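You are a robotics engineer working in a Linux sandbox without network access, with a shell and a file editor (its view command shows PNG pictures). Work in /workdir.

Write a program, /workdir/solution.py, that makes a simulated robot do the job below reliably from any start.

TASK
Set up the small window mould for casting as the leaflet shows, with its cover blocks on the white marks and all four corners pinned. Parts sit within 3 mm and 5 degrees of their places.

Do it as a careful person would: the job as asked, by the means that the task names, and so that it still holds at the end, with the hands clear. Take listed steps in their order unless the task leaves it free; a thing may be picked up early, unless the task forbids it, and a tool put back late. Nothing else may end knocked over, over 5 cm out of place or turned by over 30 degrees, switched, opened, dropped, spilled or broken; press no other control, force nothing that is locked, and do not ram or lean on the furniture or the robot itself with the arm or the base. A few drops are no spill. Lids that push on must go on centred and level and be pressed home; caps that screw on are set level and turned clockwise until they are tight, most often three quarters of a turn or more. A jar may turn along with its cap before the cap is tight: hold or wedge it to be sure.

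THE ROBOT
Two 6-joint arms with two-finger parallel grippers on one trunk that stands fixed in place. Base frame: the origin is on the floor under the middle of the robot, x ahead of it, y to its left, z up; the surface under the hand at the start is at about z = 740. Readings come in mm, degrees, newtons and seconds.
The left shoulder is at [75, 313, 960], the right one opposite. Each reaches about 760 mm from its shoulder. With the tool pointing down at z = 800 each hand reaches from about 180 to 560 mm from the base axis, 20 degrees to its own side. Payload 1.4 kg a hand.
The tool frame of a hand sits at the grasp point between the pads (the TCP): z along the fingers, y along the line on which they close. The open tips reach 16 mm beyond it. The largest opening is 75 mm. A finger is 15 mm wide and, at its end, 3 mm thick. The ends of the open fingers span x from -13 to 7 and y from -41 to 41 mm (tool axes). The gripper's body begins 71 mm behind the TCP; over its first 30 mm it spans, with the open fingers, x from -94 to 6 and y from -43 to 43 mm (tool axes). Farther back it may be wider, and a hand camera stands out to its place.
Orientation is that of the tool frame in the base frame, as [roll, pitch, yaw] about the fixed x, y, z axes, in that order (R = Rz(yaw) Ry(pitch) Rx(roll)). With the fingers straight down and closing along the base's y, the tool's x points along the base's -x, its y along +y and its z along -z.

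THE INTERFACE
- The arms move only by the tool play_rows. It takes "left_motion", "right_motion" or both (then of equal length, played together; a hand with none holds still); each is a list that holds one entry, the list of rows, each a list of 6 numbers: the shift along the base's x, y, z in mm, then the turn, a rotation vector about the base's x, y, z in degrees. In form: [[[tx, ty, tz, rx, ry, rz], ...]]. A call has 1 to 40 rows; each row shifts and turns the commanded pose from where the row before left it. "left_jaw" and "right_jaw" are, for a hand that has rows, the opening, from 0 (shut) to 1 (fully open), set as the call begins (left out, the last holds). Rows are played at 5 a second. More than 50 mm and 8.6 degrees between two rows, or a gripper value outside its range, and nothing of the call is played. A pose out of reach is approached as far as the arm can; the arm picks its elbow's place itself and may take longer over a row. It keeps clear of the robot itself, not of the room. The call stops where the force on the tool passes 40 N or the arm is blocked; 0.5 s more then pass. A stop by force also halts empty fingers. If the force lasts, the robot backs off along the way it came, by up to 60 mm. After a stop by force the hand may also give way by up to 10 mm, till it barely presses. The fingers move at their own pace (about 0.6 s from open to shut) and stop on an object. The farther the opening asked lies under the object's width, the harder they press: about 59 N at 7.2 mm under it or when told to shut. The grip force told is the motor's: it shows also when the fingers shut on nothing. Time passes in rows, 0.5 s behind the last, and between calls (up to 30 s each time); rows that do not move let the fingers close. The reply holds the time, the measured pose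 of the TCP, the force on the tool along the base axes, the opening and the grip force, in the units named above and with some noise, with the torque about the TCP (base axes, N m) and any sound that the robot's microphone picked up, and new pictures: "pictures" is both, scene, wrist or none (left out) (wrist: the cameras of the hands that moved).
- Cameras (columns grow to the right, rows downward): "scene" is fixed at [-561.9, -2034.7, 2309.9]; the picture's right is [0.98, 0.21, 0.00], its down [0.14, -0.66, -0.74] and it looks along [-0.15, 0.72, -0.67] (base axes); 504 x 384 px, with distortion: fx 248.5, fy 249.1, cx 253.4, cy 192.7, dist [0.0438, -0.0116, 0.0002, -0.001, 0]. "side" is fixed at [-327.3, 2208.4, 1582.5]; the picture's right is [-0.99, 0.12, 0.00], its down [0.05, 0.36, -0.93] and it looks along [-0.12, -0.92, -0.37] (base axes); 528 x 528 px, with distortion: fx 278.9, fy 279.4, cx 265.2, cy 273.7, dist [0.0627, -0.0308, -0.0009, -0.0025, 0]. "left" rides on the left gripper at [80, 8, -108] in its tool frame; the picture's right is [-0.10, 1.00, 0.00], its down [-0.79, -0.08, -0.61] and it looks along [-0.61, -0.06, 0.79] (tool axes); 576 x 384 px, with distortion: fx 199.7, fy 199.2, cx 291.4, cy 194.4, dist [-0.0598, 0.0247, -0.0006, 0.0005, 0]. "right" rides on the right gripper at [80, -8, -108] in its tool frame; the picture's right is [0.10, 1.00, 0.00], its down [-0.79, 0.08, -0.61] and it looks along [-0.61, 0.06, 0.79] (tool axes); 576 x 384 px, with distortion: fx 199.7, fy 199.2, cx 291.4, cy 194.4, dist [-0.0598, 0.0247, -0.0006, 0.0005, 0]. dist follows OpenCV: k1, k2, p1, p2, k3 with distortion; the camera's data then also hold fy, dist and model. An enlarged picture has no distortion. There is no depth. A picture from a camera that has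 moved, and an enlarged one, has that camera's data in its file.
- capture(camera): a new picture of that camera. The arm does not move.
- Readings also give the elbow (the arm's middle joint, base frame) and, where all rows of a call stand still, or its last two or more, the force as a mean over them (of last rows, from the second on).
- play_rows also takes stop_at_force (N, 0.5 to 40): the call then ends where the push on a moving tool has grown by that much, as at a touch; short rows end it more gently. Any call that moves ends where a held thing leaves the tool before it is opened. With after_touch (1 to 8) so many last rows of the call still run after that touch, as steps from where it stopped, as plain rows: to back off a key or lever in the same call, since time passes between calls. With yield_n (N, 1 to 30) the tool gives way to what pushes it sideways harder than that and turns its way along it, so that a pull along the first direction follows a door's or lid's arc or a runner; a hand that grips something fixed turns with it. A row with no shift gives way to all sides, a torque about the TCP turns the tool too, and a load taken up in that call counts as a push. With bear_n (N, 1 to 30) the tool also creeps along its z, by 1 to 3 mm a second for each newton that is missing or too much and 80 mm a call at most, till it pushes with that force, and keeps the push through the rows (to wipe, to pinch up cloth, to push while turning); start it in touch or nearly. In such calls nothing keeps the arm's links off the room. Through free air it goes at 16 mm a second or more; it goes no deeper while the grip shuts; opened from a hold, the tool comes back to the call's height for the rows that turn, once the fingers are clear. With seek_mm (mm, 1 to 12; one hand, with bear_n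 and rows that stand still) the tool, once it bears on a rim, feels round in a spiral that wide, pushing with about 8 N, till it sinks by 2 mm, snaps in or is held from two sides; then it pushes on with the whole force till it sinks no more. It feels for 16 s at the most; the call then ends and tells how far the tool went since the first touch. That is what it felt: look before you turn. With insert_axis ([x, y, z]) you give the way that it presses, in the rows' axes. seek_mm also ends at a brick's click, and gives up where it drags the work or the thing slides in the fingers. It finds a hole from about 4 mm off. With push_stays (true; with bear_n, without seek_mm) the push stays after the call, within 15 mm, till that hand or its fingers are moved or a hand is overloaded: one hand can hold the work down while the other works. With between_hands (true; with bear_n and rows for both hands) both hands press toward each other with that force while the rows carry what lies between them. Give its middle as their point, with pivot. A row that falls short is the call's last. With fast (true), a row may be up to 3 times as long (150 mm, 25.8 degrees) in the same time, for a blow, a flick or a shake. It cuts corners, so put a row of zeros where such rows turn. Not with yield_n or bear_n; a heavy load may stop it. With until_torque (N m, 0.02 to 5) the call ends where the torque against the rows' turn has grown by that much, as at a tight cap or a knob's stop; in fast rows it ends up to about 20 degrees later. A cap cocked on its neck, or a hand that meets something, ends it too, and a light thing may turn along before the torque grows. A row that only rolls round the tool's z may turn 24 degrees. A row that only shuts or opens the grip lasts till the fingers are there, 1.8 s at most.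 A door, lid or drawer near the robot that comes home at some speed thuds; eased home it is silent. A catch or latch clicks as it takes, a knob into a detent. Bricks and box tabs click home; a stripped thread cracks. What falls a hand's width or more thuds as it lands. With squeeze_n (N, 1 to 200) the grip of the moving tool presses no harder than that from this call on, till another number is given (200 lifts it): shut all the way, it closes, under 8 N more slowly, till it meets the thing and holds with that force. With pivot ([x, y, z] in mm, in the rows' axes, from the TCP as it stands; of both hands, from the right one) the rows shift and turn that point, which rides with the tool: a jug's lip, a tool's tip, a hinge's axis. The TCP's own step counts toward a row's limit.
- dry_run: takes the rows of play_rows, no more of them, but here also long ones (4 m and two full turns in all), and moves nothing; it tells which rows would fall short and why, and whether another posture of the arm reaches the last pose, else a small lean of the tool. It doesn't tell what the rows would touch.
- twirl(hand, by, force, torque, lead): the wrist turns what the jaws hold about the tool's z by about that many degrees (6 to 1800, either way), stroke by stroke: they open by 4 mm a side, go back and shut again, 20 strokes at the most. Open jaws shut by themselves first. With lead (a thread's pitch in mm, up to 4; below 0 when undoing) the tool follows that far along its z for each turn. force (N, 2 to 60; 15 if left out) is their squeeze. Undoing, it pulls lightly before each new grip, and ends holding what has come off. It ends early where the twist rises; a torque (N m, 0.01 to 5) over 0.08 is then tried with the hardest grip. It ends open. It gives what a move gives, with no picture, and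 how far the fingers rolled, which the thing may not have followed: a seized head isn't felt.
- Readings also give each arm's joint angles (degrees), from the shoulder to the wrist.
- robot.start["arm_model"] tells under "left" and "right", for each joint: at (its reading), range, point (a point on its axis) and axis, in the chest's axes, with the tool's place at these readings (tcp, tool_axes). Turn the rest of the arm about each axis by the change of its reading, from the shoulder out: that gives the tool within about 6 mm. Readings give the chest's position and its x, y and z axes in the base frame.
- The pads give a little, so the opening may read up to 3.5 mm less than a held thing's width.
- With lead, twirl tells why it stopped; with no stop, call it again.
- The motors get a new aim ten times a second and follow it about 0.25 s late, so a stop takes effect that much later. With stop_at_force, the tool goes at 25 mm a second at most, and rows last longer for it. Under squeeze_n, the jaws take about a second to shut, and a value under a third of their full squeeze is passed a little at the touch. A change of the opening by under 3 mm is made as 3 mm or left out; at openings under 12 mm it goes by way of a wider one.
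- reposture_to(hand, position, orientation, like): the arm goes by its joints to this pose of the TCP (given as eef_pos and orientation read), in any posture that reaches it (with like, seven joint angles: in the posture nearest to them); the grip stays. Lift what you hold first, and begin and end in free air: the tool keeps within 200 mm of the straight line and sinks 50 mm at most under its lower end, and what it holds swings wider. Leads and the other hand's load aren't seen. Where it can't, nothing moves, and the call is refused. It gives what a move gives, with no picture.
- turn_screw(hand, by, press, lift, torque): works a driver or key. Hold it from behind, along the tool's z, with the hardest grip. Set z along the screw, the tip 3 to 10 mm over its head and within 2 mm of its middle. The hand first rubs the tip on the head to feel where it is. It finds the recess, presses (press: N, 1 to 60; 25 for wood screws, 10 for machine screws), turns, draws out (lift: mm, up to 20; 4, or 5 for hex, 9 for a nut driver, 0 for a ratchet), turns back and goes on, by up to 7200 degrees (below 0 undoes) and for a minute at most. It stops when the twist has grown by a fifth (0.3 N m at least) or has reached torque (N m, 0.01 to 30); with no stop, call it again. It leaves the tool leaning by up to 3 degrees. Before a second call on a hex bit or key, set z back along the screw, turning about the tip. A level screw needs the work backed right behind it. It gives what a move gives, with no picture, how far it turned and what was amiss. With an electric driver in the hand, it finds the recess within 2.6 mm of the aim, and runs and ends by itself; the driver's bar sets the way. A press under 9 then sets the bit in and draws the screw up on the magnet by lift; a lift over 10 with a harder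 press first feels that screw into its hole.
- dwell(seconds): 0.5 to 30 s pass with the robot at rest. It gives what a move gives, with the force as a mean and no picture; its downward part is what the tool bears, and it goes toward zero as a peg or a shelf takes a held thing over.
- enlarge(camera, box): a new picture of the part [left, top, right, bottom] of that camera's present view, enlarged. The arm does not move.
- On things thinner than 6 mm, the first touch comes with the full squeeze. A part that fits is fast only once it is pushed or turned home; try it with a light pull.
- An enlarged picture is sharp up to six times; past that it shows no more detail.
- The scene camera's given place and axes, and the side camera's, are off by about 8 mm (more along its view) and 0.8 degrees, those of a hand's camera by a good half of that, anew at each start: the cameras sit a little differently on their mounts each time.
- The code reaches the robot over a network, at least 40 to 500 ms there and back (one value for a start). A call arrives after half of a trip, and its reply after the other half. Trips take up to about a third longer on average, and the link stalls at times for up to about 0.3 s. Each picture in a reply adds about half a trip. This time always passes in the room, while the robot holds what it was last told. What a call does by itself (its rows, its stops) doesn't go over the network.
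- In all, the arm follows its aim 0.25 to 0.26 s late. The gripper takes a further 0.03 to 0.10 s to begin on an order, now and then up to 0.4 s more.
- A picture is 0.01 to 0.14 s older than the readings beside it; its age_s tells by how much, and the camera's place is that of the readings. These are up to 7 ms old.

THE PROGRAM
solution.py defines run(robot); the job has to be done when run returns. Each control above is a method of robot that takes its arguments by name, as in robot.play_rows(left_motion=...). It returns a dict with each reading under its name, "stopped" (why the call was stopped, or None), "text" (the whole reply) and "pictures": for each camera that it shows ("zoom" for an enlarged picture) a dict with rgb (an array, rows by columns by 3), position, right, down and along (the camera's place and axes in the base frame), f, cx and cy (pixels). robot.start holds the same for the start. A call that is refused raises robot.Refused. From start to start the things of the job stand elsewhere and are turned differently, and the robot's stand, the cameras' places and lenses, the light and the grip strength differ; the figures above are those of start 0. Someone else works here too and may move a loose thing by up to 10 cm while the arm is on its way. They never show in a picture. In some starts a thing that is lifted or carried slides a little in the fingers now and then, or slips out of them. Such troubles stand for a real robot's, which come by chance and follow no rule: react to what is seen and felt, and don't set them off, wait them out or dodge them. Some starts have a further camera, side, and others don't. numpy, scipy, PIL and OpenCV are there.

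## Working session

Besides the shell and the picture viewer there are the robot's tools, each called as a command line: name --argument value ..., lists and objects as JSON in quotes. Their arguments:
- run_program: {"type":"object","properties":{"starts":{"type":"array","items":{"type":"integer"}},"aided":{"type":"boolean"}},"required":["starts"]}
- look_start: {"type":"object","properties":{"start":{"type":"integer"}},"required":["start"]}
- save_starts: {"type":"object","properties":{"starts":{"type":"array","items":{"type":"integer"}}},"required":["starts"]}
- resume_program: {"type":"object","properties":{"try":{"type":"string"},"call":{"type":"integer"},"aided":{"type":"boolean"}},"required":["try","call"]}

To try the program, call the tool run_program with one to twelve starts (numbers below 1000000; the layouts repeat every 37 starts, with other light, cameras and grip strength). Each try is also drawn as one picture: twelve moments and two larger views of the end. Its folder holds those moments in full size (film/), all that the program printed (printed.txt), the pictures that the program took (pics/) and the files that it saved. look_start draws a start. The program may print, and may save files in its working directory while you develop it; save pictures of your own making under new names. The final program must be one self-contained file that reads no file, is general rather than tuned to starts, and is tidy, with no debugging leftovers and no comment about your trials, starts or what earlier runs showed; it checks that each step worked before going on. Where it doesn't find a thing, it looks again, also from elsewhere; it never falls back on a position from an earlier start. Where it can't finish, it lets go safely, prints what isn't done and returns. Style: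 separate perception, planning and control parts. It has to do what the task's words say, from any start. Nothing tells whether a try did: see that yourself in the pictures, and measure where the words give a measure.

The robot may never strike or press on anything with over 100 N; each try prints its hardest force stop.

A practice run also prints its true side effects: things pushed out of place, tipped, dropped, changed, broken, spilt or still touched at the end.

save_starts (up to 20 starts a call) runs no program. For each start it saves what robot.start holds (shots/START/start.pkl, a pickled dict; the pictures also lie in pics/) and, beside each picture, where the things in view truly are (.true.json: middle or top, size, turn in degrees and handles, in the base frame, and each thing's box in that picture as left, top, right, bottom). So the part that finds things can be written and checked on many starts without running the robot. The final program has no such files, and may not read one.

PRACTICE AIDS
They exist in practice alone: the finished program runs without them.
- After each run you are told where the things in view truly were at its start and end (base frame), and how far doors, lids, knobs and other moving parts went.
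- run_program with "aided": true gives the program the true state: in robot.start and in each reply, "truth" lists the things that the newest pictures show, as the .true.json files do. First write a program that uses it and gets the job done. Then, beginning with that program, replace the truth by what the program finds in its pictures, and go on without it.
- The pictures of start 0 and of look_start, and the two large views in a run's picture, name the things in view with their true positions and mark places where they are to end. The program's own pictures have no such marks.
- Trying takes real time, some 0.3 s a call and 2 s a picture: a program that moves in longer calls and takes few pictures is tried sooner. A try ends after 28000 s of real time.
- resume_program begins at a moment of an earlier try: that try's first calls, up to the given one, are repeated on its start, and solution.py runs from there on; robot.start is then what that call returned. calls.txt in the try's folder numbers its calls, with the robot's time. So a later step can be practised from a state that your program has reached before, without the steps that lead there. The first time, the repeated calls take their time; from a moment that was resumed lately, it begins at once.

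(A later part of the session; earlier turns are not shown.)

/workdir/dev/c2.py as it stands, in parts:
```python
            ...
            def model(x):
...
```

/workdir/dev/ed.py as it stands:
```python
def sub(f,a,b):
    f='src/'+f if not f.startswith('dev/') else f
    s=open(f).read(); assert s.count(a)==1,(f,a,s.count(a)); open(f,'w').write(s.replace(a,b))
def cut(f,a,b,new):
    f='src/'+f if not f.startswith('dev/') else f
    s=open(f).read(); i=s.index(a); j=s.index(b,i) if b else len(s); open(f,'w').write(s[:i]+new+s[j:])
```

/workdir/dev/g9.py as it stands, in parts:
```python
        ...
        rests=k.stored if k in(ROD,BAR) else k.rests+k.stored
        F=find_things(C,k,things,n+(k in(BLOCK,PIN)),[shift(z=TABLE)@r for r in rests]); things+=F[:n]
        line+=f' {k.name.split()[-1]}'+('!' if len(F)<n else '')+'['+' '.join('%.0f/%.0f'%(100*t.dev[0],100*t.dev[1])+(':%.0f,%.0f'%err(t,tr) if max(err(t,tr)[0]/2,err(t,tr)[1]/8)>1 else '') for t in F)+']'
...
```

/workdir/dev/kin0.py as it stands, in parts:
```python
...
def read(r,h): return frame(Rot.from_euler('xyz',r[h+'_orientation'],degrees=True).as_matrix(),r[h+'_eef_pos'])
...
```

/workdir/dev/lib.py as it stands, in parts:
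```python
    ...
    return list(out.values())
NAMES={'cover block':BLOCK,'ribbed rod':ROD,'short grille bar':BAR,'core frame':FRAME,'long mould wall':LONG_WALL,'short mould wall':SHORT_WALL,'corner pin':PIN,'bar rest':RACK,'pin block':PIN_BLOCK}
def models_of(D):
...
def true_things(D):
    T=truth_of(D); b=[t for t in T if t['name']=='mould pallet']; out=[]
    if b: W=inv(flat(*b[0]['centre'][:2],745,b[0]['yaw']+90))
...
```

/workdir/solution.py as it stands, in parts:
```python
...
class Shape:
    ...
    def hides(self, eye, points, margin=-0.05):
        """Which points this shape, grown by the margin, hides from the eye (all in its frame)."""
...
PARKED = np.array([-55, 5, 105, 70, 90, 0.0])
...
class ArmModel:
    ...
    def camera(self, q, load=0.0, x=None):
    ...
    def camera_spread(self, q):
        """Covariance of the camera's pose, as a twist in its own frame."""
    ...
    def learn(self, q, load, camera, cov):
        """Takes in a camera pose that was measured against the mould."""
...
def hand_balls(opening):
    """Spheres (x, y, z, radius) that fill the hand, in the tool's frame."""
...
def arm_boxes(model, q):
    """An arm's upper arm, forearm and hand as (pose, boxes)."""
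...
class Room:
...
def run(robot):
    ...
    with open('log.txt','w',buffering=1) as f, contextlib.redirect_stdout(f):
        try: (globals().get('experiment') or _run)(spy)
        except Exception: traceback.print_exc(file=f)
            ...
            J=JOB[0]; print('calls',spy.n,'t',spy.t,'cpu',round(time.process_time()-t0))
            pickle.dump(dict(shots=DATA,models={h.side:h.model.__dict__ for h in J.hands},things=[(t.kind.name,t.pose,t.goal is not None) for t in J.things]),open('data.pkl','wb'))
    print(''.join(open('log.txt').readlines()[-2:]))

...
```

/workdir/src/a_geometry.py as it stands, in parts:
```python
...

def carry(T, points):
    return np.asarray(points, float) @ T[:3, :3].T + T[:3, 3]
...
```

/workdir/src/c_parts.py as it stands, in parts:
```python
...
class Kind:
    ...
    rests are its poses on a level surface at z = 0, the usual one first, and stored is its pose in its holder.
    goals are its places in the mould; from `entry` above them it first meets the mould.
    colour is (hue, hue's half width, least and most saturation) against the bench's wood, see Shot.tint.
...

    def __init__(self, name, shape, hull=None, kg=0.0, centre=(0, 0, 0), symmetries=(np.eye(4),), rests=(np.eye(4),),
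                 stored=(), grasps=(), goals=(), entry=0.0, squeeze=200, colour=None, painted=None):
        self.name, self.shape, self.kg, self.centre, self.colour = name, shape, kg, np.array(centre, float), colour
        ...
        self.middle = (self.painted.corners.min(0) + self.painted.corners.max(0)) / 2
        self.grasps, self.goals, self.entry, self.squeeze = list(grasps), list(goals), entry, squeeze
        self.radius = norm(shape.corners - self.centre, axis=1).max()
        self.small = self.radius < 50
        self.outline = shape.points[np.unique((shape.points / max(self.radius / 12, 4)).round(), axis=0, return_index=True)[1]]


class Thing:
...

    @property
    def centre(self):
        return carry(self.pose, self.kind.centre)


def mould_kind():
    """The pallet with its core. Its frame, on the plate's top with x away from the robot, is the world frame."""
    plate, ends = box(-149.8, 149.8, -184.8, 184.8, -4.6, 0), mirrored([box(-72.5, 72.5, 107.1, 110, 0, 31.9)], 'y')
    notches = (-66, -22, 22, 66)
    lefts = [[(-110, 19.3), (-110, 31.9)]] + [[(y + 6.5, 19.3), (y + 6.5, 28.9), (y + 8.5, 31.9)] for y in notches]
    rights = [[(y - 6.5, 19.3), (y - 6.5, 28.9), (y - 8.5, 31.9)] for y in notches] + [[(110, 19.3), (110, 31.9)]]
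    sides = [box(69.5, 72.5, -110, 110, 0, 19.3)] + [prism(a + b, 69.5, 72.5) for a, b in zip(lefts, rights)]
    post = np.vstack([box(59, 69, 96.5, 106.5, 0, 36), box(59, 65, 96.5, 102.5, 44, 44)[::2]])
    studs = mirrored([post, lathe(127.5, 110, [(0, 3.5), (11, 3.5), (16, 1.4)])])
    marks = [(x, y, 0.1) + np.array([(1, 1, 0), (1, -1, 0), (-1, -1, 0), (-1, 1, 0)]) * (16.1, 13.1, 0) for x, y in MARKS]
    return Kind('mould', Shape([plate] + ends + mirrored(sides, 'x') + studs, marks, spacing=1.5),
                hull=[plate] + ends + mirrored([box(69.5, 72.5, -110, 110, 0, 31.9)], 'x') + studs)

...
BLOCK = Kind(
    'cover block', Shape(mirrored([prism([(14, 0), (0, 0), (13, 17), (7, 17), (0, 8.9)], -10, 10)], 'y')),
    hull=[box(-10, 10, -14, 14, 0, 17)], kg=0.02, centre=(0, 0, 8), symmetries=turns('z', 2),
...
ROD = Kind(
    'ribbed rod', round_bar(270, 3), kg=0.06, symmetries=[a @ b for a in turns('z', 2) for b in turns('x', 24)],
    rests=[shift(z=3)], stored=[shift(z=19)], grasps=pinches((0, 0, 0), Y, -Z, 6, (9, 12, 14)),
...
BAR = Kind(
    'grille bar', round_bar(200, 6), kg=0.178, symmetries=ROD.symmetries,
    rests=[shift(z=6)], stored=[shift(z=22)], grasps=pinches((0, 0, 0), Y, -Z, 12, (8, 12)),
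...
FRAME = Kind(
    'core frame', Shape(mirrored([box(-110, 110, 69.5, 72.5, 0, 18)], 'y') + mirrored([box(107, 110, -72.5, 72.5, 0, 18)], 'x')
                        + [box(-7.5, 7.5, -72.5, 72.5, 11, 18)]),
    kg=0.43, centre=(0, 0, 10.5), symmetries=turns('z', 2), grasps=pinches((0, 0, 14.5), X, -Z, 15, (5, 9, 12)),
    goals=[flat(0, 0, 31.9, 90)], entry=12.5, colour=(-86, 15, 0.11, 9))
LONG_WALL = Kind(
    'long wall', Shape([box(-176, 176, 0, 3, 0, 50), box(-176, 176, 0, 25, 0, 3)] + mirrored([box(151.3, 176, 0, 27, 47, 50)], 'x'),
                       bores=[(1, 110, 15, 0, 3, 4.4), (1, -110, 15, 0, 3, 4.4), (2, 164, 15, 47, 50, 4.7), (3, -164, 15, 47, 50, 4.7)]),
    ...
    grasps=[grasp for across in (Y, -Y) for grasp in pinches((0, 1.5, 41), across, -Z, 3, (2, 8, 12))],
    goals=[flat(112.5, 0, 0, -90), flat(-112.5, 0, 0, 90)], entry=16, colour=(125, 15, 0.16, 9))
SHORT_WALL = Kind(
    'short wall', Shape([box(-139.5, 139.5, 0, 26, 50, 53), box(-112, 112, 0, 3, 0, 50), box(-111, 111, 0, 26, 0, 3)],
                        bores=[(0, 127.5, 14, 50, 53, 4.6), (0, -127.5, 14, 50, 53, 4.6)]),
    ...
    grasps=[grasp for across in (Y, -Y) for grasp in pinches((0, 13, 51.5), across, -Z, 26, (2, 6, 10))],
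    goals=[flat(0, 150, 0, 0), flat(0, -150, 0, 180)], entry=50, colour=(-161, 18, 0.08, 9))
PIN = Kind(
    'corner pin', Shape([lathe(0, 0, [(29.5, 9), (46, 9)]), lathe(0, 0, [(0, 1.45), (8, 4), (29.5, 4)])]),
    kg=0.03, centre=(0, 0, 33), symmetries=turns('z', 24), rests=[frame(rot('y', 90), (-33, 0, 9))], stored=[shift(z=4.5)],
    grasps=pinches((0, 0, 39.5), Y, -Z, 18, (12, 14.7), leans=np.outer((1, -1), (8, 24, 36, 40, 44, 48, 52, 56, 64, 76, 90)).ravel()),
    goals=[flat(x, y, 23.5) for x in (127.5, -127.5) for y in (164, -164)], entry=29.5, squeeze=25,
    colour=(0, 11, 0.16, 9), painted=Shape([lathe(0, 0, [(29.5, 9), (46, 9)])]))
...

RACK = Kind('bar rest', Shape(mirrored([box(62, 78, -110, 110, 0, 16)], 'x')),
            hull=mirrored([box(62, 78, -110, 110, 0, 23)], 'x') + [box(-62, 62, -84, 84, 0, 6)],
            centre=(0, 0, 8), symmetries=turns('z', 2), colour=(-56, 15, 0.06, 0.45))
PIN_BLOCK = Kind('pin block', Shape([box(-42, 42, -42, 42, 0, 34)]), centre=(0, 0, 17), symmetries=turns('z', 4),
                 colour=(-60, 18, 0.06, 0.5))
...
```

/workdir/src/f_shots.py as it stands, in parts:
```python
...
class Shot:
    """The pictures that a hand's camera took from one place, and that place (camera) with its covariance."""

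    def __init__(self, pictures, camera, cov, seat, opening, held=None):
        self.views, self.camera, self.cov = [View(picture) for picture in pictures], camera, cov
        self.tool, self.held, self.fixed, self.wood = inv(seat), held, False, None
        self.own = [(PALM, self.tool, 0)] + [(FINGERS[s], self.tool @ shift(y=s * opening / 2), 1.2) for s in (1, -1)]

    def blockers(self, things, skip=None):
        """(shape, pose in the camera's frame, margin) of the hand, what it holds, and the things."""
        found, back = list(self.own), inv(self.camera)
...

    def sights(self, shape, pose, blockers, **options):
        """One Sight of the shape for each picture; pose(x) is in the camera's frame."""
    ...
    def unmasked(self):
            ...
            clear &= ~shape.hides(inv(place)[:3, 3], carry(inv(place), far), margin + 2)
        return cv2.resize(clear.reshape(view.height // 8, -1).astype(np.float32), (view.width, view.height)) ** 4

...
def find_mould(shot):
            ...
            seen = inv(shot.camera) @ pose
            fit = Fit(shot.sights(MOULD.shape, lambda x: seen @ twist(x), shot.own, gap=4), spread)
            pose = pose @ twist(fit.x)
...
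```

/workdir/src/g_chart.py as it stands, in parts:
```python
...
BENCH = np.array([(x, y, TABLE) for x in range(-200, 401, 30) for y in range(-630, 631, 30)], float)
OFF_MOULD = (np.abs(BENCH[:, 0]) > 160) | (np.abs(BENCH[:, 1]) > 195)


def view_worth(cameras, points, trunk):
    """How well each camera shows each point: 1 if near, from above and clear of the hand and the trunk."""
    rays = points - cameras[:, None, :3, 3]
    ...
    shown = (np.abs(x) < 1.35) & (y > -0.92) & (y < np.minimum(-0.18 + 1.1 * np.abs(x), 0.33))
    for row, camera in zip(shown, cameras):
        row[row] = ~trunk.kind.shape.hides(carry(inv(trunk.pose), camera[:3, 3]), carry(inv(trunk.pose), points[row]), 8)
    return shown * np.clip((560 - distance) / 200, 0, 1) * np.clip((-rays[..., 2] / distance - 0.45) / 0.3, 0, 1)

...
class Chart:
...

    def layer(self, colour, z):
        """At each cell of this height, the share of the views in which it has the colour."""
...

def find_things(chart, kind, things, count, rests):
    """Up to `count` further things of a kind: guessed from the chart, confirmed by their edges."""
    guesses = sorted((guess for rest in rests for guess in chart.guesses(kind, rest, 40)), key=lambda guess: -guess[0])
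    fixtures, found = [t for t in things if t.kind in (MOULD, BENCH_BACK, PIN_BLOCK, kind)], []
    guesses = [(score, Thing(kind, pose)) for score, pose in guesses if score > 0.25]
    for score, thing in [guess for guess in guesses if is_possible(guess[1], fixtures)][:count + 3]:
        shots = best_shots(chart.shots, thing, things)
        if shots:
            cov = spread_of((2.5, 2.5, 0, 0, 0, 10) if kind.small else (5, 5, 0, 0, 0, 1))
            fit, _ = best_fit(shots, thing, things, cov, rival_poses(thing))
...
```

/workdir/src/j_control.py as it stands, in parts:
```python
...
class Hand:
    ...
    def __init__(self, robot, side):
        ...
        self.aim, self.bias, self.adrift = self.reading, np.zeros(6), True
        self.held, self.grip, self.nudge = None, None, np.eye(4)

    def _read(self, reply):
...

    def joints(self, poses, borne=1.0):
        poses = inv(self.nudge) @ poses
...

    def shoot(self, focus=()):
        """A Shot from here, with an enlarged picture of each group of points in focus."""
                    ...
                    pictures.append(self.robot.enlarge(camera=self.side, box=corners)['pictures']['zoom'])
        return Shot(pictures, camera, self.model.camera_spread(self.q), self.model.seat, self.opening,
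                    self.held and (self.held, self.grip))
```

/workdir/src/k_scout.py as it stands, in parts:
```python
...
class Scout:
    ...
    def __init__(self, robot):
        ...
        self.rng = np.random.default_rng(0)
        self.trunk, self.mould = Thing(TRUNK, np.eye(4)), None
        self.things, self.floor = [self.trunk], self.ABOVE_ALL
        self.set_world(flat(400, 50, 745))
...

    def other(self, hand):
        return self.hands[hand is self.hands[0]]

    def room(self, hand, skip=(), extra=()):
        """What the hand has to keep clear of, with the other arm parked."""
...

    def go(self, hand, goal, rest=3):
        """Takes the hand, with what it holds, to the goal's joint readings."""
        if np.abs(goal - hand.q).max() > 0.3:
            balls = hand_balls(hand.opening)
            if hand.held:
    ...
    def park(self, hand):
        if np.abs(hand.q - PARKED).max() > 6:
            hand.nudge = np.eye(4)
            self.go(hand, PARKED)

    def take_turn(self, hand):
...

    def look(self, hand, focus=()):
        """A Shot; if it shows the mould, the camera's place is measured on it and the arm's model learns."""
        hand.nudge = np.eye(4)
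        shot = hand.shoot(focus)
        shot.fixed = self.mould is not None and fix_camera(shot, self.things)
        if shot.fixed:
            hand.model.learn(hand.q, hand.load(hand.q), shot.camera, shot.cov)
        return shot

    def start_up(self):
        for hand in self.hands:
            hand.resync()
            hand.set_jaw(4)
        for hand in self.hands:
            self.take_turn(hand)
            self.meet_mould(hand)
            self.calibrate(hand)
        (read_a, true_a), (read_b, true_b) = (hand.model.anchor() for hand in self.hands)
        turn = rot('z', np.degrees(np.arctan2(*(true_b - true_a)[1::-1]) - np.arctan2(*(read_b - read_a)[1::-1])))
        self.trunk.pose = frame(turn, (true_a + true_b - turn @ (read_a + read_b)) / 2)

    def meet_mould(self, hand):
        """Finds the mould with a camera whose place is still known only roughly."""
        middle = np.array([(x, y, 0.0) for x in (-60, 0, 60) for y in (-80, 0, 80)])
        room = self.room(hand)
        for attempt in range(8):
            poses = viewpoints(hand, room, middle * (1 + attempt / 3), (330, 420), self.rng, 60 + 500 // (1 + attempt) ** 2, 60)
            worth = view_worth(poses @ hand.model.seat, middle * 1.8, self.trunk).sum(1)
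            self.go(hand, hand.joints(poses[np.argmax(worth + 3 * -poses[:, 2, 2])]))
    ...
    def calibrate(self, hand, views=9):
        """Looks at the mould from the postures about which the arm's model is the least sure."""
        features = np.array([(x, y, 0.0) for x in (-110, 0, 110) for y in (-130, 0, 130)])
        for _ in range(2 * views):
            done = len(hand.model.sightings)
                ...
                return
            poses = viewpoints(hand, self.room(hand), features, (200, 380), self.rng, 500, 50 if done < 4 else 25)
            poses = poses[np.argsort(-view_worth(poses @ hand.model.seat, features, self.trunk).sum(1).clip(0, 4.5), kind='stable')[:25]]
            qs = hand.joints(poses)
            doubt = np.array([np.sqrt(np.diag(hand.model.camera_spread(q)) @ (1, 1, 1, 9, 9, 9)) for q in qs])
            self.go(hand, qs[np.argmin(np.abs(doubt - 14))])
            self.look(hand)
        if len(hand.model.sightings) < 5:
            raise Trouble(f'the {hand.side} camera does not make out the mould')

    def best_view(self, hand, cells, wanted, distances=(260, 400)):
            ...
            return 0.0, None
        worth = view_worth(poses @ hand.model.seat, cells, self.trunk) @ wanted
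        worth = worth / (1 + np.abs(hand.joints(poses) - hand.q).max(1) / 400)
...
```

```bash
cd /workdir; export OMP_NUM_THREADS=1; python - <<'E'
import sys; sys.path.insert(0,'dev')
from ed import *
# geometry
sub('a_geometry.py','def carry(T, points):','''def way(start, *ends, pace=2.5):
    """Poses that lead from start through the ends in straight steps of `pace` mm at most."""
    poses = []
    for end in ends:
        v = step(start, end)
        count = int(max(norm(v[:3]), 4 * norm(v[3:])) / pace) + 1
        poses += [stepped(start, v * (i + 1) / count) for i in range(count)]
        start = end
    return np.array(poses)


def carry(T, points):''')
# parts
sub('c_parts.py',"stored=(), grasps=(), goals=(), entry=0.0, squeeze=200, colour=None, painted=None):","stored=(), grasps=(), goals=(), entry=0.0, press=0.0, squeeze=200, colour=None, painted=None):")
sub('c_parts.py',"self.grasps, self.goals, self.entry, self.squeeze = list(grasps), list(goals), entry, squeeze","self.grasps, self.goals, self.entry, self.press, self.squeeze = list(grasps), list(goals), entry, press, squeeze")
sub('c_parts.py',"goals are its places in the mould; from `entry` above them it first meets the mould.","goals are its places in the mould; from `entry` above them it first meets the mould, and `press` N seat it.")
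sub('c_parts.py',"entry=12.5, colour=(-86","entry=12.5, press=2, colour=(-86")
sub('c_parts.py',"entry=16, colour","entry=16, press=2, colour")
sub('c_parts.py',"entry=50, colour","entry=50, press=2, colour")
sub('c_parts.py',"entry=29.5, squeeze=25,","entry=29.5, press=7, squeeze=40,")
sub('c_parts.py',"        self.small = self.radius < 50\n","""        self.small = self.radius < 50
        self.axes = np.eye(3) if len(symmetries) < 24 else np.eye(3)[[np.ptp(shape.corners, axis=0).argmax()]]
""")
sub('c_parts.py','''        return carry(self.pose, self.kind.centre)
''','''        return carry(self.pose, self.kind.centre)

    @property
    def features(self):
        """Groups of points that tell best where the thing is: all of a small one, else its two ends."""
        points = self.kind.outline
        ends = [points] if self.kind.small else [points[side * points[:, 0] > points[:, 0].max() - 32] for side in (1, -1)]
        return [carry(self.pose, group) for group in ends]

    def misfit(self, pose):
        """By how many mm and degrees the thing is off a pose."""
        kind = self.kind
        cosines = ((kind.axes @ (pose @ kind.symmetries)[:, :3, :3].transpose(0, 2, 1)) * (kind.axes @ self.pose[:3, :3].T)).sum(2)
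        return norm(self.centre - carry(pose, kind.centre)), np.degrees(np.arccos(min(cosines.min(1).max(), 1)))
''')
# shots
sub('f_shots.py',"def __init__(self, pictures, camera, cov, seat, opening, held=None):","def __init__(self, pictures, camera, cov, seat, opening):")
sub('f_shots.py',"""        self.tool, self.held, self.fixed, self.wood = inv(seat), held, False, None
        self.own = [(PALM, self.tool, 0)] + [(FINGERS[s], self.tool @ shift(y=s * opening / 2), 1.2) for s in (1, -1)]
""","""        self.fixed, self.wood, self.hands = False, None, []
        self.add_hand(inv(seat), opening)

    def add_hand(self, tool, opening):
        \"\"\"Takes note of a hand in the picture; tool is its pose in the camera's frame.\"\"\"
        self.hands += [(PALM, tool, 0)] + [(FINGERS[s], tool @ shift(y=s * opening / 2), 1.2) for s in (1, -1)]
""")
cut('f_shots.py','        """(shape, pose in the camera','    def sights(','''        """(shape, pose in the camera's frame, margin) of the hands and the things."""
        back = inv(self.camera)
        return self.hands + [(t.kind.shape, back @ t.pose, 0.0 if t.kind is MOULD else 0.7) for t in things if t is not skip]

''')
sub('f_shots.py',"shot.own, gap=4","shot.hands, gap=4")
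sub('g_chart.py',"    guesses = [(score, Thing(kind, pose)) for score, pose in guesses if score > 0.25]\n","""    guesses = [(score, Thing(kind, pose)) for score, pose in guesses if score > 0.25]
    for _, thing in guesses:
        if (np.abs(thing.centre[:2]) < (150, 185)).all():
            thing.pose = shift(z=-TABLE) @ thing.pose
""")
sub('g_chart.py',"def find_things(chart, kind, things, count, rests):","def find_things(chart, kind, things, count, rests):")
sub('g_chart.py',"for guess in chart.guesses(kind, rest, 40)), key","for guess in chart.guesses(kind, shift(z=TABLE) @ rest, 40)),\n                     key")
sub('g_chart.py','''    def layer(self, colour, z):''','''    def is_bare(self, points):
        """Where these (x, y) places show the bench's bare wood."""
        wood = self.layer(None, TABLE)
        cells = np.clip((points - self.low) / self.CELL, 0, np.array(wood.shape) - 1).astype(int)
        return wood[cells[..., 0], cells[..., 1]] > 0.3

    def layer(self, colour, z):''')
# control
sub('j_control.py',"""        return Shot(pictures, camera, self.model.camera_spread(self.q), self.model.seat, self.opening,
                    self.held and (self.held, self.grip))""","""        return Shot(pictures, camera, self.model.camera_spread(self.q), self.model.seat, self.opening)""")
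sub('j_control.py',"        self.held, self.grip, self.nudge = None, None, np.eye(4)\n","        self.held, self.grip, self.nudge, self.wood = None, None, np.eye(4), []\n")
sub('j_control.py','''    def joints(self, poses, borne=1.0):''','''    def believe(self, camera):
        """Takes the camera to be at this pose, for as long as the hand stays near."""
        self.nudge = camera @ inv(self.tool @ self.model.seat) @ self.nudge

    def joints(self, poses, borne=1.0):''')
cut('k_scout.py','    def room(self, hand','    def go(self','''    def room(self, hand, skip=None, parked=False):
        """What the hand has to keep clear of, with the other arm where it is or parked."""
        other = self.other(hand)
        boxes = [(t.pose, t.kind.boxes) for t in self.things if t not in (hand.held, skip)]
        return Room(boxes + arm_boxes(other.model, PARKED if parked else other.q), self.floor)

''')
cut('k_scout.py','    def look(self','    def start_up','''    def look(self, hand, focus=()):
        """A Shot; if it shows the mould, the camera's place is measured on it and the arm's model learns."""
        shot, other = hand.shoot(focus), self.other(hand)
        shot.add_hand(inv(shot.camera) @ other.tool, other.opening)
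        if hand.held:
            hand.held.pose = hand.tool @ hand.grip
        shot.fixed = fix_camera(shot, self.things)
        if shot.fixed:
            hand.model.learn(hand.q, hand.load(hand.q), shot.camera, shot.cov)
            hand.believe(shot.camera)
        if hand.held:
            hand.held.pose = hand.tool @ hand.grip
        return shot

''')
cut('k_scout.py','    def start_up(self)','    def meet_mould','''    def start_up(self):
        """Finds the mould, calibrates both arms on it and takes stock of the bench."""
        for hand in self.hands:
            hand.resync()
            hand.set_jaw(4)
        shots = {}
        for hand in self.hands:
            self.take_turn(hand)
            self.meet_mould(hand)
            shots[hand] = list(self.calibrate(hand))[2:]
        (read_a, true_a), (read_b, true_b) = (hand.model.anchor() for hand in self.hands)
        turn = rot('z', np.degrees(np.arctan2(*(true_b - true_a)[1::-1]) - np.arctan2(*(read_b - read_a)[1::-1])))
        self.trunk.pose = frame(turn, (true_a + true_b - turn @ (read_a + read_b)) / 2)
        self.chart = self.survey(shots)
        for kind in (LONG_WALL, SHORT_WALL, FRAME, PIN_BLOCK, BAR, ROD, RACK, PIN, BLOCK):
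            self.take_stock(self.chart, kind, kind.stored if kind in (ROD, BAR) else kind.rests + kind.stored)
        self.floor = TABLE

''')
sub('k_scout.py',"""            self.go(hand, qs[np.argmin(np.abs(doubt - 14))])
            self.look(hand)
""","""            self.go(hand, qs[np.argmin(np.abs(doubt - 14))])
            shot = self.look(hand)
            if shot.fixed:
                yield shot
""")
sub('k_scout.py',"        self.trunk, self.mould = Thing(TRUNK, np.eye(4)), None\n","        self.trunk, self.mould, self.chart = Thing(TRUNK, np.eye(4)), None, None\n")
sub('k_scout.py','''        if np.abs(goal - hand.q).max() > 0.3:
''','''        hand.nudge = np.eye(4)
        if np.abs(goal - hand.q).max() > 0.3:
''')
sub('k_scout.py','''            hand.nudge = np.eye(4)
            self.go(hand, PARKED)''','''            self.go(hand, PARKED)''')
s=open('src/k_scout.py').read()
s+='''
    def paint(self, hand, shots):
        """Tells the shots what the bench's wood looks like to this hand's camera."""
        hand.wood += [tones for tones in (wood_tones(shot, self.things) for shot in shots) if tones is not None]
        for shot in shots:
            shot.wood = np.median(hand.wood, axis=0)
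        return shots

    def survey(self, earlier):
        """A Chart of the whole bench, from new shots and each hand's earlier ones."""
        shots = []
        for hand, side in zip(self.hands[::-1], (-1, 1)):
            wanted = (side * BENCH[:, 1] > -40) * OFF_MOULD * 1.0
            shots += self.paint(hand, earlier.get(hand, []) + list(self.sweep(hand, BENCH, wanted, 8)))
        return Chart(shots, self.trunk)

    def all_of(self, kind):
        return [thing for thing in self.things if thing.kind is kind]

    def take_stock(self, chart, kind, rests):
        """Adds the missing things of a kind that the chart shows. Tells whether all are known now."""
        missing = max(len(kind.goals), 1) - len(self.all_of(kind))
        found = find_things(chart, kind, self.things, missing, rests) if missing else []
        self.things += found
        return len(found) == missing

    def search(self, kind, place=None):
        """Looks for the missing things of a kind: around the place where one was last, then all over."""
        if place is not None:
            near = norm(BENCH[:, :2] - place[:2], axis=1) < 110 + kind.radius
            hands = sorted(self.hands, key=lambda hand: norm(place - hand.model.anchor()[1]))
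            for hand in hands:
                shots = self.paint(hand, list(self.sweep(hand, BENCH[near], np.ones(near.sum()), 4, enough=1.0)))
                chart = Chart(shots, self.trunk, place[:2] - 150 - kind.radius, place[:2] + 150 + kind.radius)
                if shots and self.take_stock(chart, kind, kind.rests + kind.stored):
                    return True
        return self.take_stock(self.survey({}), kind, kind.rests + kind.stored)

    def look_at(self, hand, thing, distances=(230, 350), least=20.0):
        """A Shot with close-ups of the thing's features, from where the hand sees them best; None if it can't."""
        other, room = self.other(hand), self.room(hand)
        poses = viewpoints(hand, room, thing.centre[None], distances, self.rng, 1500, least)
        if other.held:
            side = np.sign(hand.model.anchor()[1][1] - other.model.anchor()[1][1])
            nearest = (side * carry(other.tool, [(0, 0, 0), (-44, 0, -166)])[:, 1]).max()
            poses = poses[side * poses[:, 1, 3] > nearest + 130]
        if not len(poses):
            return None
        cameras, groups = poses @ hand.model.seat, [group[::len(group) // 4 + 1] for group in thing.features]
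        screens = [(t.kind.shape, t.pose) for t in (self.trunk, self.mould)] + [(HAND, other.tool)]
        shown = np.array([view_worth(cameras, group, screens).mean(1) for group in groups])
        worth = shown.min(0) + shown.mean(0) + 0.5 * view_worth(cameras, MOULD_FEATURES, screens[::2]).mean(1)
        self.go(hand, hand.joints(poses[np.argmax(worth / (1 + np.abs(hand.joints(poses) - hand.q).max(1) / 600))]))
        return self.look(hand, thing.features)
'''
s=s.replace("self.trunk).sum(1)","self.screens).sum(1)").replace("cells, self.trunk)","cells, self.screens)")
s=s.replace("""        screens = [(t.kind.shape, t.pose) for t in (self.trunk, self.mould)] + [(HAND, other.tool)]
        shown = np.array([view_worth(cameras, group, screens).mean(1) for group in groups])
        worth = shown.min(0) + shown.mean(0) + 0.5 * view_worth(cameras, MOULD_FEATURES, screens[::2]).mean(1)
""","""        screens = self.screens + [(shape, other.tool, 8) for shape in (PALM, *FINGERS.values())]
        shown = np.array([view_worth(cameras, group, screens + [(MOULD.shape, np.eye(4), -0.5)]).mean(1) for group in groups])
        worth = shown.min(0) + shown.mean(0) + 0.5 * view_worth(cameras, MOULD_FEATURES, screens).mean(1)
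""")
s=s.replace("poses = viewpoints(hand, room, thing.centre[None], distances, self.rng, 1500, least)","poses = viewpoints(hand, room, thing.centre[None], distances, self.rng, 1200, least)")
s=s.replace("            poses = poses[side * poses[:, 1, 3] > nearest + 130]\n        if not len(poses):\n            return None\n        cameras, groups = poses @","            poses = poses[side * poses[:, 1, 3] > nearest + 130]\n        if not len(poses):\n            return None\n        poses = poses[:150]\n        cameras, groups = poses @")
s=s.replace("        features = np.array([(x, y, 0.0) for x in (-110, 0, 110) for y in (-130, 0, 130)])\n","").replace("self.room(hand), features,","self.room(hand), MOULD_FEATURES,").replace("hand.model.seat, features,","hand.model.seat, MOULD_FEATURES,")
s=s.replace("    def other(self, hand):","""    @property
    def screens(self):
        return [(TRUNK.shape, self.trunk.pose, 8)]

    def other(self, hand):""")
open('src/k_scout.py','w').write(s)
sub('g_chart.py','''def view_worth(cameras, points, trunk):
    """How well each camera shows each point: 1 if near, from above and clear of the hand and the trunk."""''','''def view_worth(cameras, points, screens):
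    """How well each camera shows each point: 1 if near, from above and clear of the hand.

    screens are (shape, pose, margin) of what else may be in the way.
    """''')
sub('g_chart.py','''    for row, camera in zip(shown, cameras):
        row[row] = ~trunk.kind.shape.hides(carry(inv(trunk.pose), camera[:3, 3]), carry(inv(trunk.pose), points[row]), 8)
''','''    for shape, pose, margin in screens:
        local = carry(inv(pose), points)
        for row, eye in zip(shown, carry(inv(pose), cameras[:, :3, 3])):
            row[row] = ~shape.hides(eye, local[row], margin)
''')
sub('g_chart.py',"OFF_MOULD = (np.abs(BENCH[:, 0]) > 160) | (np.abs(BENCH[:, 1]) > 195)\n","OFF_MOULD = (np.abs(BENCH[:, 0]) > 160) | (np.abs(BENCH[:, 1]) > 195)\nMOULD_FEATURES = np.array([(x, y, 0.0) for x in (-110, 0, 110) for y in (-130, 0, 130)])\n")
sub('dev/g9.py',"[shift(z=TABLE)@r for r in rests]","rests")
E
cat > src/l_job.py <<'E'

# ============================================================================ the job: moving the parts

class Missing(Trouble):
    """A thing is not where it was thought to be."""

    def __init__(self, thing):
        super().__init__(f'a {thing.kind.name} is not where it was')
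        self.thing = thing


class Job(Scout):
    """Builds up the mould part by part, and checks each by sight."""

    RESTING = (3, 3, 0.3, 0.3, 0.3, 2)
    LEAST_SUPPORT = 0.45

    def sight(self, shot, thing, cov, starts=None):
        """Measures the thing in a shot that should show it. Returns its covariance."""
        before = thing.pose
        fit, cov = measure(shot, thing, self.things, cov, starts)
        if fit.count < 15 or fit.support < self.LEAST_SUPPORT:
            thing.pose = before
            raise Missing(thing)
        return cov

    def inspect(self, hand, thing):
        """Looks closely at both ends of a long thing, to learn where it lies along its length and which way round."""
        shot = self.look_at(hand, thing)
        if shot:
            self.sight(shot, thing, spread_of(self.RESTING), rival_poses(thing, (0, -10, 10, -20, 20)))

    def pick(self, move):
        hand, thing, kind = move.hand, move.thing, move.thing.kind
        thing.pose, thing.goal = move.start, None
        near = np.array([thing.pose @ move.grasp @ shift(z=-lead) for lead in (0, LEAD / 2, LEAD)])
        room = self.room(hand, thing)
        least = min(room.gaps(near, hand_balls(move.width + JAW_PLAY)).min(), 5) - 0.5
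        hand.set_jaw(move.width + max(play for play in (JAW_PLAY, 13, 18) if room.gaps(near, hand_balls(move.width + play)).min() > least))
        self.go(hand, hand.joints(near[-1]))
        hand.settle(near[-1], tries=1)
        shot = self.look(hand, thing.features if kind.small else ())
        self.sight(shot, thing, spread_of(self.RESTING) + spread_of((0, 0, 0, 0, 0, 8 * kind.small)))
        hand.believe(shot.camera)
        tool = thing.pose @ move.grasp
        hand.settle(tool @ shift(z=-0.7 * LEAD), tolerance=1.5, tries=2)
        hand.glide(way(tool @ shift(z=-0.7 * LEAD), tool))
        hand.set_jaw(0, kind.squeeze)
        if not hand.holds(move.width):
            raise Trouble(f'the fingers closed to {hand.opening:.1f} mm on a {kind.name} of {move.width:.0f} mm')
        rise = entry_of(thing) + HOVER
        hand.held, hand.grip = thing, inv(move.grasp)
        hand.glide(np.array([tool] * 4 + list(way(tool, shift(z=rise) @ tool))), ramp=(0, 4), rest=4)

    def size_up(self, hand, move):
        """Measures where the held thing is over the mould, with the other camera too if its own is not enough."""
        thing, other = hand.held, self.other(hand)
        shot = self.look(hand, thing.features if thing.kind.small else ())
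        A, camera_cov, shot.cov = adjoint(shift(*-thing.centre) @ shot.camera), shot.cov, np.zeros((6, 6))
        cov = self.sight(shot, thing, spread_of((4, 1, 3, 1.5, 4, 1.5), hand.tool[:3, :3])) + A @ camera_cov @ A.T
        if move.entry and np.sqrt(np.diag(cov)[:3].max()) > 0.9:
            shot = self.look_at(other, thing, (300, 430), 70)
            if shot:
                self.sight(shot, thing, cov, rival_poses(thing, (0, -8, 8), turned=False))
            self.park(other)
        hand.grip = inv(hand.tool) @ thing.pose

    def put(self, move):
        hand, thing, kind = move.hand, move.thing, move.thing.kind
        poses = way_in(move, self.things)
        self.go(hand, hand.joints(poses[0] @ inv(hand.grip)))
        for attempt in range(4):
            hand.settle(poses[0] @ inv(hand.grip), tolerance=1.5, tries=2)
            self.size_up(hand, move)
            tools = poses @ inv(hand.grip)
            hand.settle(tools[0], tries=3)
            if self.lower(hand, tools, kind.press if move.entry else min(kind.press, 1)):
                break
            hand.glide(way(hand.tool, tools[0]), rest=4)
        else:
            raise Trouble(f'a {kind.name} does not go into its place')
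        thing.pose = poses[-1]
        self.let_go(hand, move.width)

    def lower(self, hand, tools, press):
        """Takes the held thing down through the tool poses. Tells whether it got there."""
        if not press:
            hand.glide(way(*tools[:-1], shift(z=1) @ tools[-1]), rest=3)
            return hand.settle(shift(z=1) @ tools[-1], tries=4)[2] > -2.5
        hand.glide(way(*tools, pace=2), rest=6)
        pushed = -press / (9.81 * hand.held.kind.kg)
        hand.glide(np.array([tools[-1]] * 6), np.linspace(1, pushed, 6))
        seated = hand.tools(hand.q, pushed)[2, 3] < tools[-1][2, 3] + 2.5
        hand.glide(np.array([tools[-1]] * 4), np.linspace(pushed, 0 if seated else 1, 4), rest=3)
        return seated

    def let_go(self, hand, width):
        hand.held = None
        hand.set_jaw(width + JAW_PLAY)
        tool = hand.tool
        hand.glide(way(tool, tool @ shift(z=-LEAD), pace=3.5), rest=4)

    def check(self, hand, thing):
        """Measures a thing that has just been put down."""
        shot = self.look(hand, thing.features) if thing.kind.small else self.look_at(hand, thing)
        self.sight(shot, thing, spread_of((2.5, 2.5, 1.5, 1.5, 1.5, 5) if thing.kind.small else (2.5, 2.5, 1.5, 0.7, 0.7, 0.7)))

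    def plan(self, kind):
        goals = [goal for goal in kind.goals if not any(thing.goal is goal for thing in self.things)]
        loose = [thing for thing in self.all_of(kind) if thing.goal is None]
        move = plan_move(loose, goals, lambda thing: {hand: self.room(hand, thing, parked=True) for hand in self.hands},
                         self.chart.is_bare, self.rng)
        if move is None:
            raise Trouble(f'no {kind.name} is within reach')
        return move

    def make_move(self, kind):
        move = self.plan(kind)
        hand, thing = move.hand, move.thing
        self.take_turn(hand)
        if not kind.small:
            self.inspect(hand, thing)
            move = self.plan(kind)
            hand, thing = move.hand, move.thing
            self.take_turn(hand)
        self.pick(move)
        self.put(move)
        self.check(hand, thing)
        distance, angle = thing.misfit(move.end)
        if distance < 2.0 and angle < 3:
            thing.goal = move.goal

    def install(self, kind):
        for _ in range(4 * len(kind.goals) + 4):
            if sum(thing.goal is not None for thing in self.all_of(kind)) == len(kind.goals):
                return
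            self.make_move(kind)
        raise Trouble(f'the {kind.name}s would not go into their places')


def run(robot):
    job = Job(robot)
    job.start_up()
    for kind in STEPS:
        job.install(kind)
    for hand in job.hands:
        job.park(hand)
E
cat >> src/i_plan.py <<'E'


def drift(thing, point):
    """How far, sideways, a part in the mould has a point of it from where its goal would have it."""
    return (carry(thing.pose @ inv(thing.goal), point) - point) * (1, 1, 0)


def way_in(move, things):
    """The poses through which a held thing goes down into its place, from the one at which it is measured.

    Long walls lean on their dowels from inside, which leaves the most room between them. A short wall
    has a millimetre to spare, so it dips one end in first and feels along to the long wall with it.
    """
    kind, end = move.thing.kind, move.end
    walls = {k: [t for t in things if t.kind is k and t.goal is not None] for k in (LONG_WALL, SHORT_WALL)}
    top = shift(z=move.entry + HOVER)
    if move.goal is None:
        return np.array([top @ end, end])
    if kind is LONG_WALL:
        return np.array([top @ end, shift(z=6) @ end, end @ shift(y=1.2)])
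    if kind is SHORT_WALL:
        end = shift(*np.mean([drift(wall, end[:3, 3]) for wall in walls[LONG_WALL]], axis=0)) @ end
        dips = [(-3, 65, 3), (-3, 50, 3), (1.5, 50, 3), (2.5, 50, 3), (2, 44, 0.5), (0, 38, 0), (0, 0, 0)]
        return np.array([end @ frame(rot('y', tilt), (x, 0, z)) for x, z, tilt in dips])
    if kind is PIN:
        wall = min(walls[SHORT_WALL], key=lambda wall: norm(wall.centre - end[:3, 3]))
        end = shift(*drift(wall, end[:3, 3])) @ end
    return np.array([top @ end, end])
E
python - <<'E'
import sys; sys.path.insert(0,'dev')
from ed import *
sub('l_job.py',"""        hand.glide(np.array([tool] * 4 + list(way(tool, shift(z=rise) @ tool))), ramp=(0, 4), rest=4)""","""        lift = np.array([tool] * 3 + list(way(tool, shift(z=rise) @ tool)))
        hand.glide(lift, np.minimum(np.arange(1, len(lift) + 1) / 4, 1), rest=4)""")
sub('j_control.py','''    def shoot(self''','''    def holds(self, width):
        """Whether the shut fingers stand as they would on something of this width."""
        return max(width - 3.8, 1.5) < self.opening < width + 1.5

    def shoot(self''')
E
cat > dev/hooks.py <<'E'

import pickle,contextlib,time,traceback,sys
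np.set_printoptions(precision=1,suppress=True,linewidth=200)
DATA=[]; JOB=[None]; SPY=[None]; WORLD=[None]
TN={'cover block':'cover block','ribbed rod':'ribbed rod','grille bar':'short grille bar','core frame':'core frame','long wall':'long mould wall','short wall':'short mould wall','corner pin':'corner pin','bar rest':'bar rest','pin block':'pin block'}
def pack(p): return {k:(cv2.imencode('.jpg',np.ascontiguousarray(v[:,:,::-1]),[1,97])[1] if k=='rgb' else v) for k,v in p.items()}
class Spy:
    def __init__(s,r): s.r=r; s.start=r.start; s.Refused=r.Refused; s.n=0; s.t=0; s.pics=[]; s.truth=r.start.get('truth'); s.world(s.truth)
    def world(s,truth):
        for t in truth or []:
            if t['name']=='mould pallet' and WORLD[0] is None: WORLD[0]=inv(flat(*t['centre'][:2],745,wrap(t['yaw']+90,180)))
    def __getattr__(s,name):
        def call(**k):
            out=getattr(s.r,name)(**k); s.n+=1; s.t=out.get('t',s.t)
            if out.get('stopped'): print('STOP',s.n,out['stopped'])
            snd=[l for l in out['text'].split('\n') if 'sound' in l.lower() or 'heard' in l.lower()]
            if snd: print('SOUND',s.n,snd)
            if k.get('pictures'): s.pics=[]; s.truth=out.get('truth'); s.world(s.truth)
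            s.pics+=list((out.get('pictures') or {}).values()); s.last=out
            return out
        return call
def terr(thing):
    T=[t for t in SPY[0].truth or [] if t['name']==TN.get(thing.kind.name)]
    if not T or WORLD[0] is None: return ''
    c=carry(thing.pose,(thing.kind.shape.corners.min(0)+thing.kind.shape.corners.max(0))/2)
    t=min(T,key=lambda t:norm(carry(WORLD[0],t['centre'])-c)); return f" err{c-carry(WORLD[0],t['centre'])} yaw{wrap(yaw_of(thing.pose)-t['yaw']-yaw_of(WORLD[0]),180):.0f} tilt{t['tilt']}"
def state(): return [(t.kind.name,t.pose,t.goal is not None) for t in JOB[0].things]
def hook(owner,name):
    def deco(f):
        old=getattr(owner,name) if owner else globals()[name]
        new=lambda *a,**k: f(old,*a,**k)
        setattr(owner,name,new) if owner else globals().__setitem__(name,new)
    return deco
@hook(Hand,'shoot')
def _(old,self,focus=()):
    shot=old(self,focus); shot.n=self.robot.n
    shot.rec=dict(n=self.robot.n,side=self.side,q=self.q,opening=self.opening,pics=[pack(p) for p in self.robot.pics],truth=self.robot.truth,camera0=shot.camera,cov0=shot.cov,seat=self.model.seat,
                  held=self.held and (self.held.kind.name,self.grip),things=state(),measures=[])
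    DATA.append(shot.rec); return shot
@hook(Scout,'__init__')
def _(old,self,robot): JOB[0]=self; old(self,robot)
@hook(Scout,'look')
def _(old,self,hand,focus=()):
    shot=old(self,hand,focus); shot.rec.update(camera=shot.camera,cov=shot.cov,fixed=shot.fixed,hands=[(p,m) for _,p,m in shot.hands],things=state())
    if self.chart: print(f'    look {shot.n} {hand.side[0]} '+(f"fix{untwist(inv(shot.rec['camera0'])@shot.camera)}" if shot.fixed else 'free'))
    return shot
@hook(None,'measure')
def _(old,shot,thing,things,cov,starts=None):
    before,c0=thing.pose,thing.centre; cam=shot.camera; scov=shot.cov; fit,cov2=old(shot,thing,things,cov,starts)
    shot.rec['measures'].append(dict(index=things.index(thing),before=before,after=thing.pose,cov=cov,starts=starts,camera=cam,camera2=shot.camera,scov=scov))
    print(f'      measure n{fit.count} sup{fit.support:.2f} sc{fit.score:.0f} d{np.r_[thing.centre-c0,step(before,thing.pose)[3:]]} sig{np.sqrt(np.diag(cov2))[:3]} cam{carry(shot.camera@inv(cam),c0)-c0}'+terr(thing)); return fit,cov2
@hook(Hand,'settle')
def _(old,self,*a,**k):
    n=self.robot.n; miss=old(self,*a,**k); print(f'    settle {self.robot.n} x{self.robot.n-n} {miss}'); return miss
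@hook(Scout,'take_stock')
def _(old,self,chart,kind,rests):
    n=len(self.things); ok=old(self,chart,kind,rests); print(f'  stock {kind.name}',[(*t.centre[:2].round(),*np.round(t.dev,2)) for t in self.things[n:]].__repr__().replace('np.float64','').replace('np.float32',''),'' if ok else 'SHORT'); return ok
@hook(Job,'pick')
def _(old,self,m):
    f=lambda P:f"{carry(P,m.thing.kind.centre)[:2].round()} lean{180-lean_of(P@m.grasp):.0f}"
    print(f'MOVE {SPY[0].n} {m.thing.kind.name} {m.hand.side} risk{m.risk:.1f} {f(m.start)} -> {f(m.end)} '+('goal' if m.goal is not None else 'stage')+f' grip{carry(inv(m.grasp),m.thing.kind.centre)}'); old(self,m); print(f'  picked {SPY[0].n} opening {m.hand.opening}')
@hook(Job,'lower')
def _(old,self,hand,tools,press):
    ok=old(self,hand,tools,press); print(f'  lower {SPY[0].n} {ok} {step(tools[-1],hand.tools(hand.q,0 if press else 1))}'); return ok
@hook(Job,'put')
def _(old,self,m): self.last_move=m; old(self,m)
@hook(Job,'check')
def _(old,self,hand,thing):
    old(self,hand,thing); print(f'  CHECK {SPY[0].n} off {thing.centre-carry(self.last_move.end,thing.kind.centre)}',np.array(thing.misfit(self.last_move.end)))
_run=run
def run(robot):
    t0=time.process_time(); spy=SPY[0]=Spy(robot)
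    with open('log.txt','w',buffering=1) as f, contextlib.redirect_stdout(f):
        try: (globals().get('experiment') or _run)(spy)
        except Exception: traceback.print_exc(file=f)
        finally:
            J=JOB[0]; print('calls',spy.n,'t',spy.t,'cpu',round(time.process_time()-t0),'placed',sum(t.goal is not None for t in J.things))
            pickle.dump(dict(shots=DATA,models={h.side:h.model.__dict__ for h in J.hands},things=state(),world=WORLD[0]),open('data.pkl','wb'))
    print(''.join(open('log.txt').readlines()[-2:]))
E
python dev/mk.py dev/hooks.py && python -c "
import solution"
```

```text
built 1883 lines
```

run_program --starts '[6,12]' --aided true

```text
start 6: the program ran to its end; ended at 315 s after 81 calls; force stops 0; side effects: none; picture: runs/024_start6/film.png
truly, at the start (base frame, mm): cover block middle [467.0, -396.0, 748.0], turned -103.0 degrees; cover block middle [636.0, -180.0, 748.0], turned -24.0 degrees; cover block middle [411.0, -499.0, 748.0], turned 17.0 degrees; cover block middle [550.0, -547.0, 748.0], turned 29.0 degrees; short grille bar middle [262.0, -248.0, 762.0], turned 3.0 degrees; short grille bar middle [265.0, -286.0, 762.0], turned 3.0 degrees; short grille bar middle [267.0, -324.0, 762.0], turned 3.0 degrees; short grille bar middle [269.0, -362.0, 762.0], turned 3.0 degrees; ribbed rod middle [272.0, -400.0, 759.0], turned 3.0 degrees; ribbed rod middle [274.0, -438.0, 759.0], turned 3.0 degrees; core frame middle [571.0, -35.0, 749.0], turned -89.0 degrees; long mould wall middle [380.0, 391.0, 765.0], turned 4.0 degrees; long mould wall middle [496.0, 480.0, 765.0], turned -10.0 degrees; short mould wall middle [318.0, 222.0, 767.0], turned 1.0 degrees; short mould wall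 middle [321.0, 316.0, 767.0], turned 6.0 degrees; corner pin middle [657.0, 371.0, 749.0], turned -146.0 degrees
truly, at the end (base frame, mm): cover block middle [467.0, -396.0, 748.0], turned -103.0 degrees; cover block middle [326.0, -508.0, 748.0], turned 31.0 degrees; cover block middle [550.0, -547.0, 748.0], turned 29.0 degrees; short grille bar middle [262.0, -248.0, 762.0], turned 3.0 degrees; short grille bar middle [265.0, -286.0, 762.0], turned 3.0 degrees; short grille bar middle [267.0, -324.0, 762.0], turned 3.0 degrees; short grille bar middle [269.0, -362.0, 762.0], turned 3.0 degrees; ribbed rod middle [272.0, -400.0, 759.0], turned 3.0 degrees; ribbed rod middle [274.0, -438.0, 759.0], turned 3.0 degrees; core frame middle [571.0, -35.0, 749.0], turned -89.0 degrees; long mould wall middle [380.0, 391.0, 765.0], turned 4.0 degrees; long mould wall middle [496.0, 480.0, 765.0], turned -10.0 degrees; short mould wall middle [318.0, 222.0, 767.0], turned 1.0 degrees; short mould wall middle [321.0, 316.0, 767.0], turned 6.0 degrees; corner pin middle [657.0, 371.0, 749.0], turned -146.0 degrees; corner pin middle [644.0, 237.0, 749.0], turned 42.0 degrees
<run_path>.Missing: a cover block is not where it was
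calls 81 t 313.9 cpu 88 placed 0

start 12: the program ran to its end; ended at 297 s after 86 calls; force stops 0; side effects: vm block2 is still touched; picture: runs/024_start12/film.png
truly, at the start (base frame, mm): cover block middle [566.0, -271.0, 748.0], turned 37.0 degrees; cover block middle [447.0, -361.0, 748.0], turned -176.0 degrees; cover block middle [542.0, -387.0, 748.0], turned 107.0 degrees; cover block middle [477.0, -461.0, 748.0], turned 158.0 degrees; short grille bar middle [224.0, -292.0, 762.0], turned 11.0 degrees; short grille bar middle [231.0, -330.0, 762.0], turned 11.0 degrees; short grille bar middle [238.0, -367.0, 762.0], turned 11.0 degrees; short grille bar middle [245.0, -404.0, 762.0], turned 11.0 degrees; ribbed rod middle [252.0, -442.0, 759.0], turned 11.0 degrees; ribbed rod middle [259.0, -479.0, 759.0], turned 11.0 degrees; core frame middle [613.0, -92.0, 749.0], turned -90.0 degrees; long mould wall middle [349.0, 296.0, 765.0], turned 2.0 degrees; long mould wall middle [354.0, 356.0, 765.0], turned -3.0 degrees; short mould wall middle [285.0, 173.0, 767.0], turned -2.0 degrees; short mould wall middle [311.0, 236.0, 767.0], turned -5.0 degrees; corner pin middle [585.0, 71.0, 749.0], turned -58.0 degrees
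truly, at the end (base frame, mm): cover block middle [566.0, -271.0, 748.0], turned 37.0 degrees; cover block middle [444.0, -361.0, 764.0], turned -176.0 degrees; cover block middle [542.0, -387.0, 748.0], turned 107.0 degrees; cover block middle [477.0, -461.0, 748.0], turned 158.0 degrees; short grille bar middle [224.0, -292.0, 762.0], turned 11.0 degrees; short grille bar middle [231.0, -330.0, 762.0], turned 11.0 degrees; short grille bar middle [238.0, -367.0, 762.0], turned 11.0 degrees; short grille bar middle [245.0, -404.0, 762.0], turned 11.0 degrees; ribbed rod middle [252.0, -442.0, 759.0], turned 11.0 degrees; ribbed rod middle [259.0, -479.0, 759.0], turned 11.0 degrees; core frame middle [613.0, -92.0, 749.0], turned -90.0 degrees; long mould wall middle [349.0, 296.0, 765.0], turned 2.0 degrees; long mould wall middle [354.0, 356.0, 765.0], turned -3.0 degrees; short mould wall middle [285.0, 173.0, 767.0], turned -2.0 degrees; short mould wall middle [311.0, 236.0, 767.0], turned -5.0 degrees; corner pin middle [634.0, 307.0, 749.0], turned 10.0 degrees
<run_path>.Trouble: the right hand finds no free way
calls 86 t 297.1 cpu 90 placed 0
```

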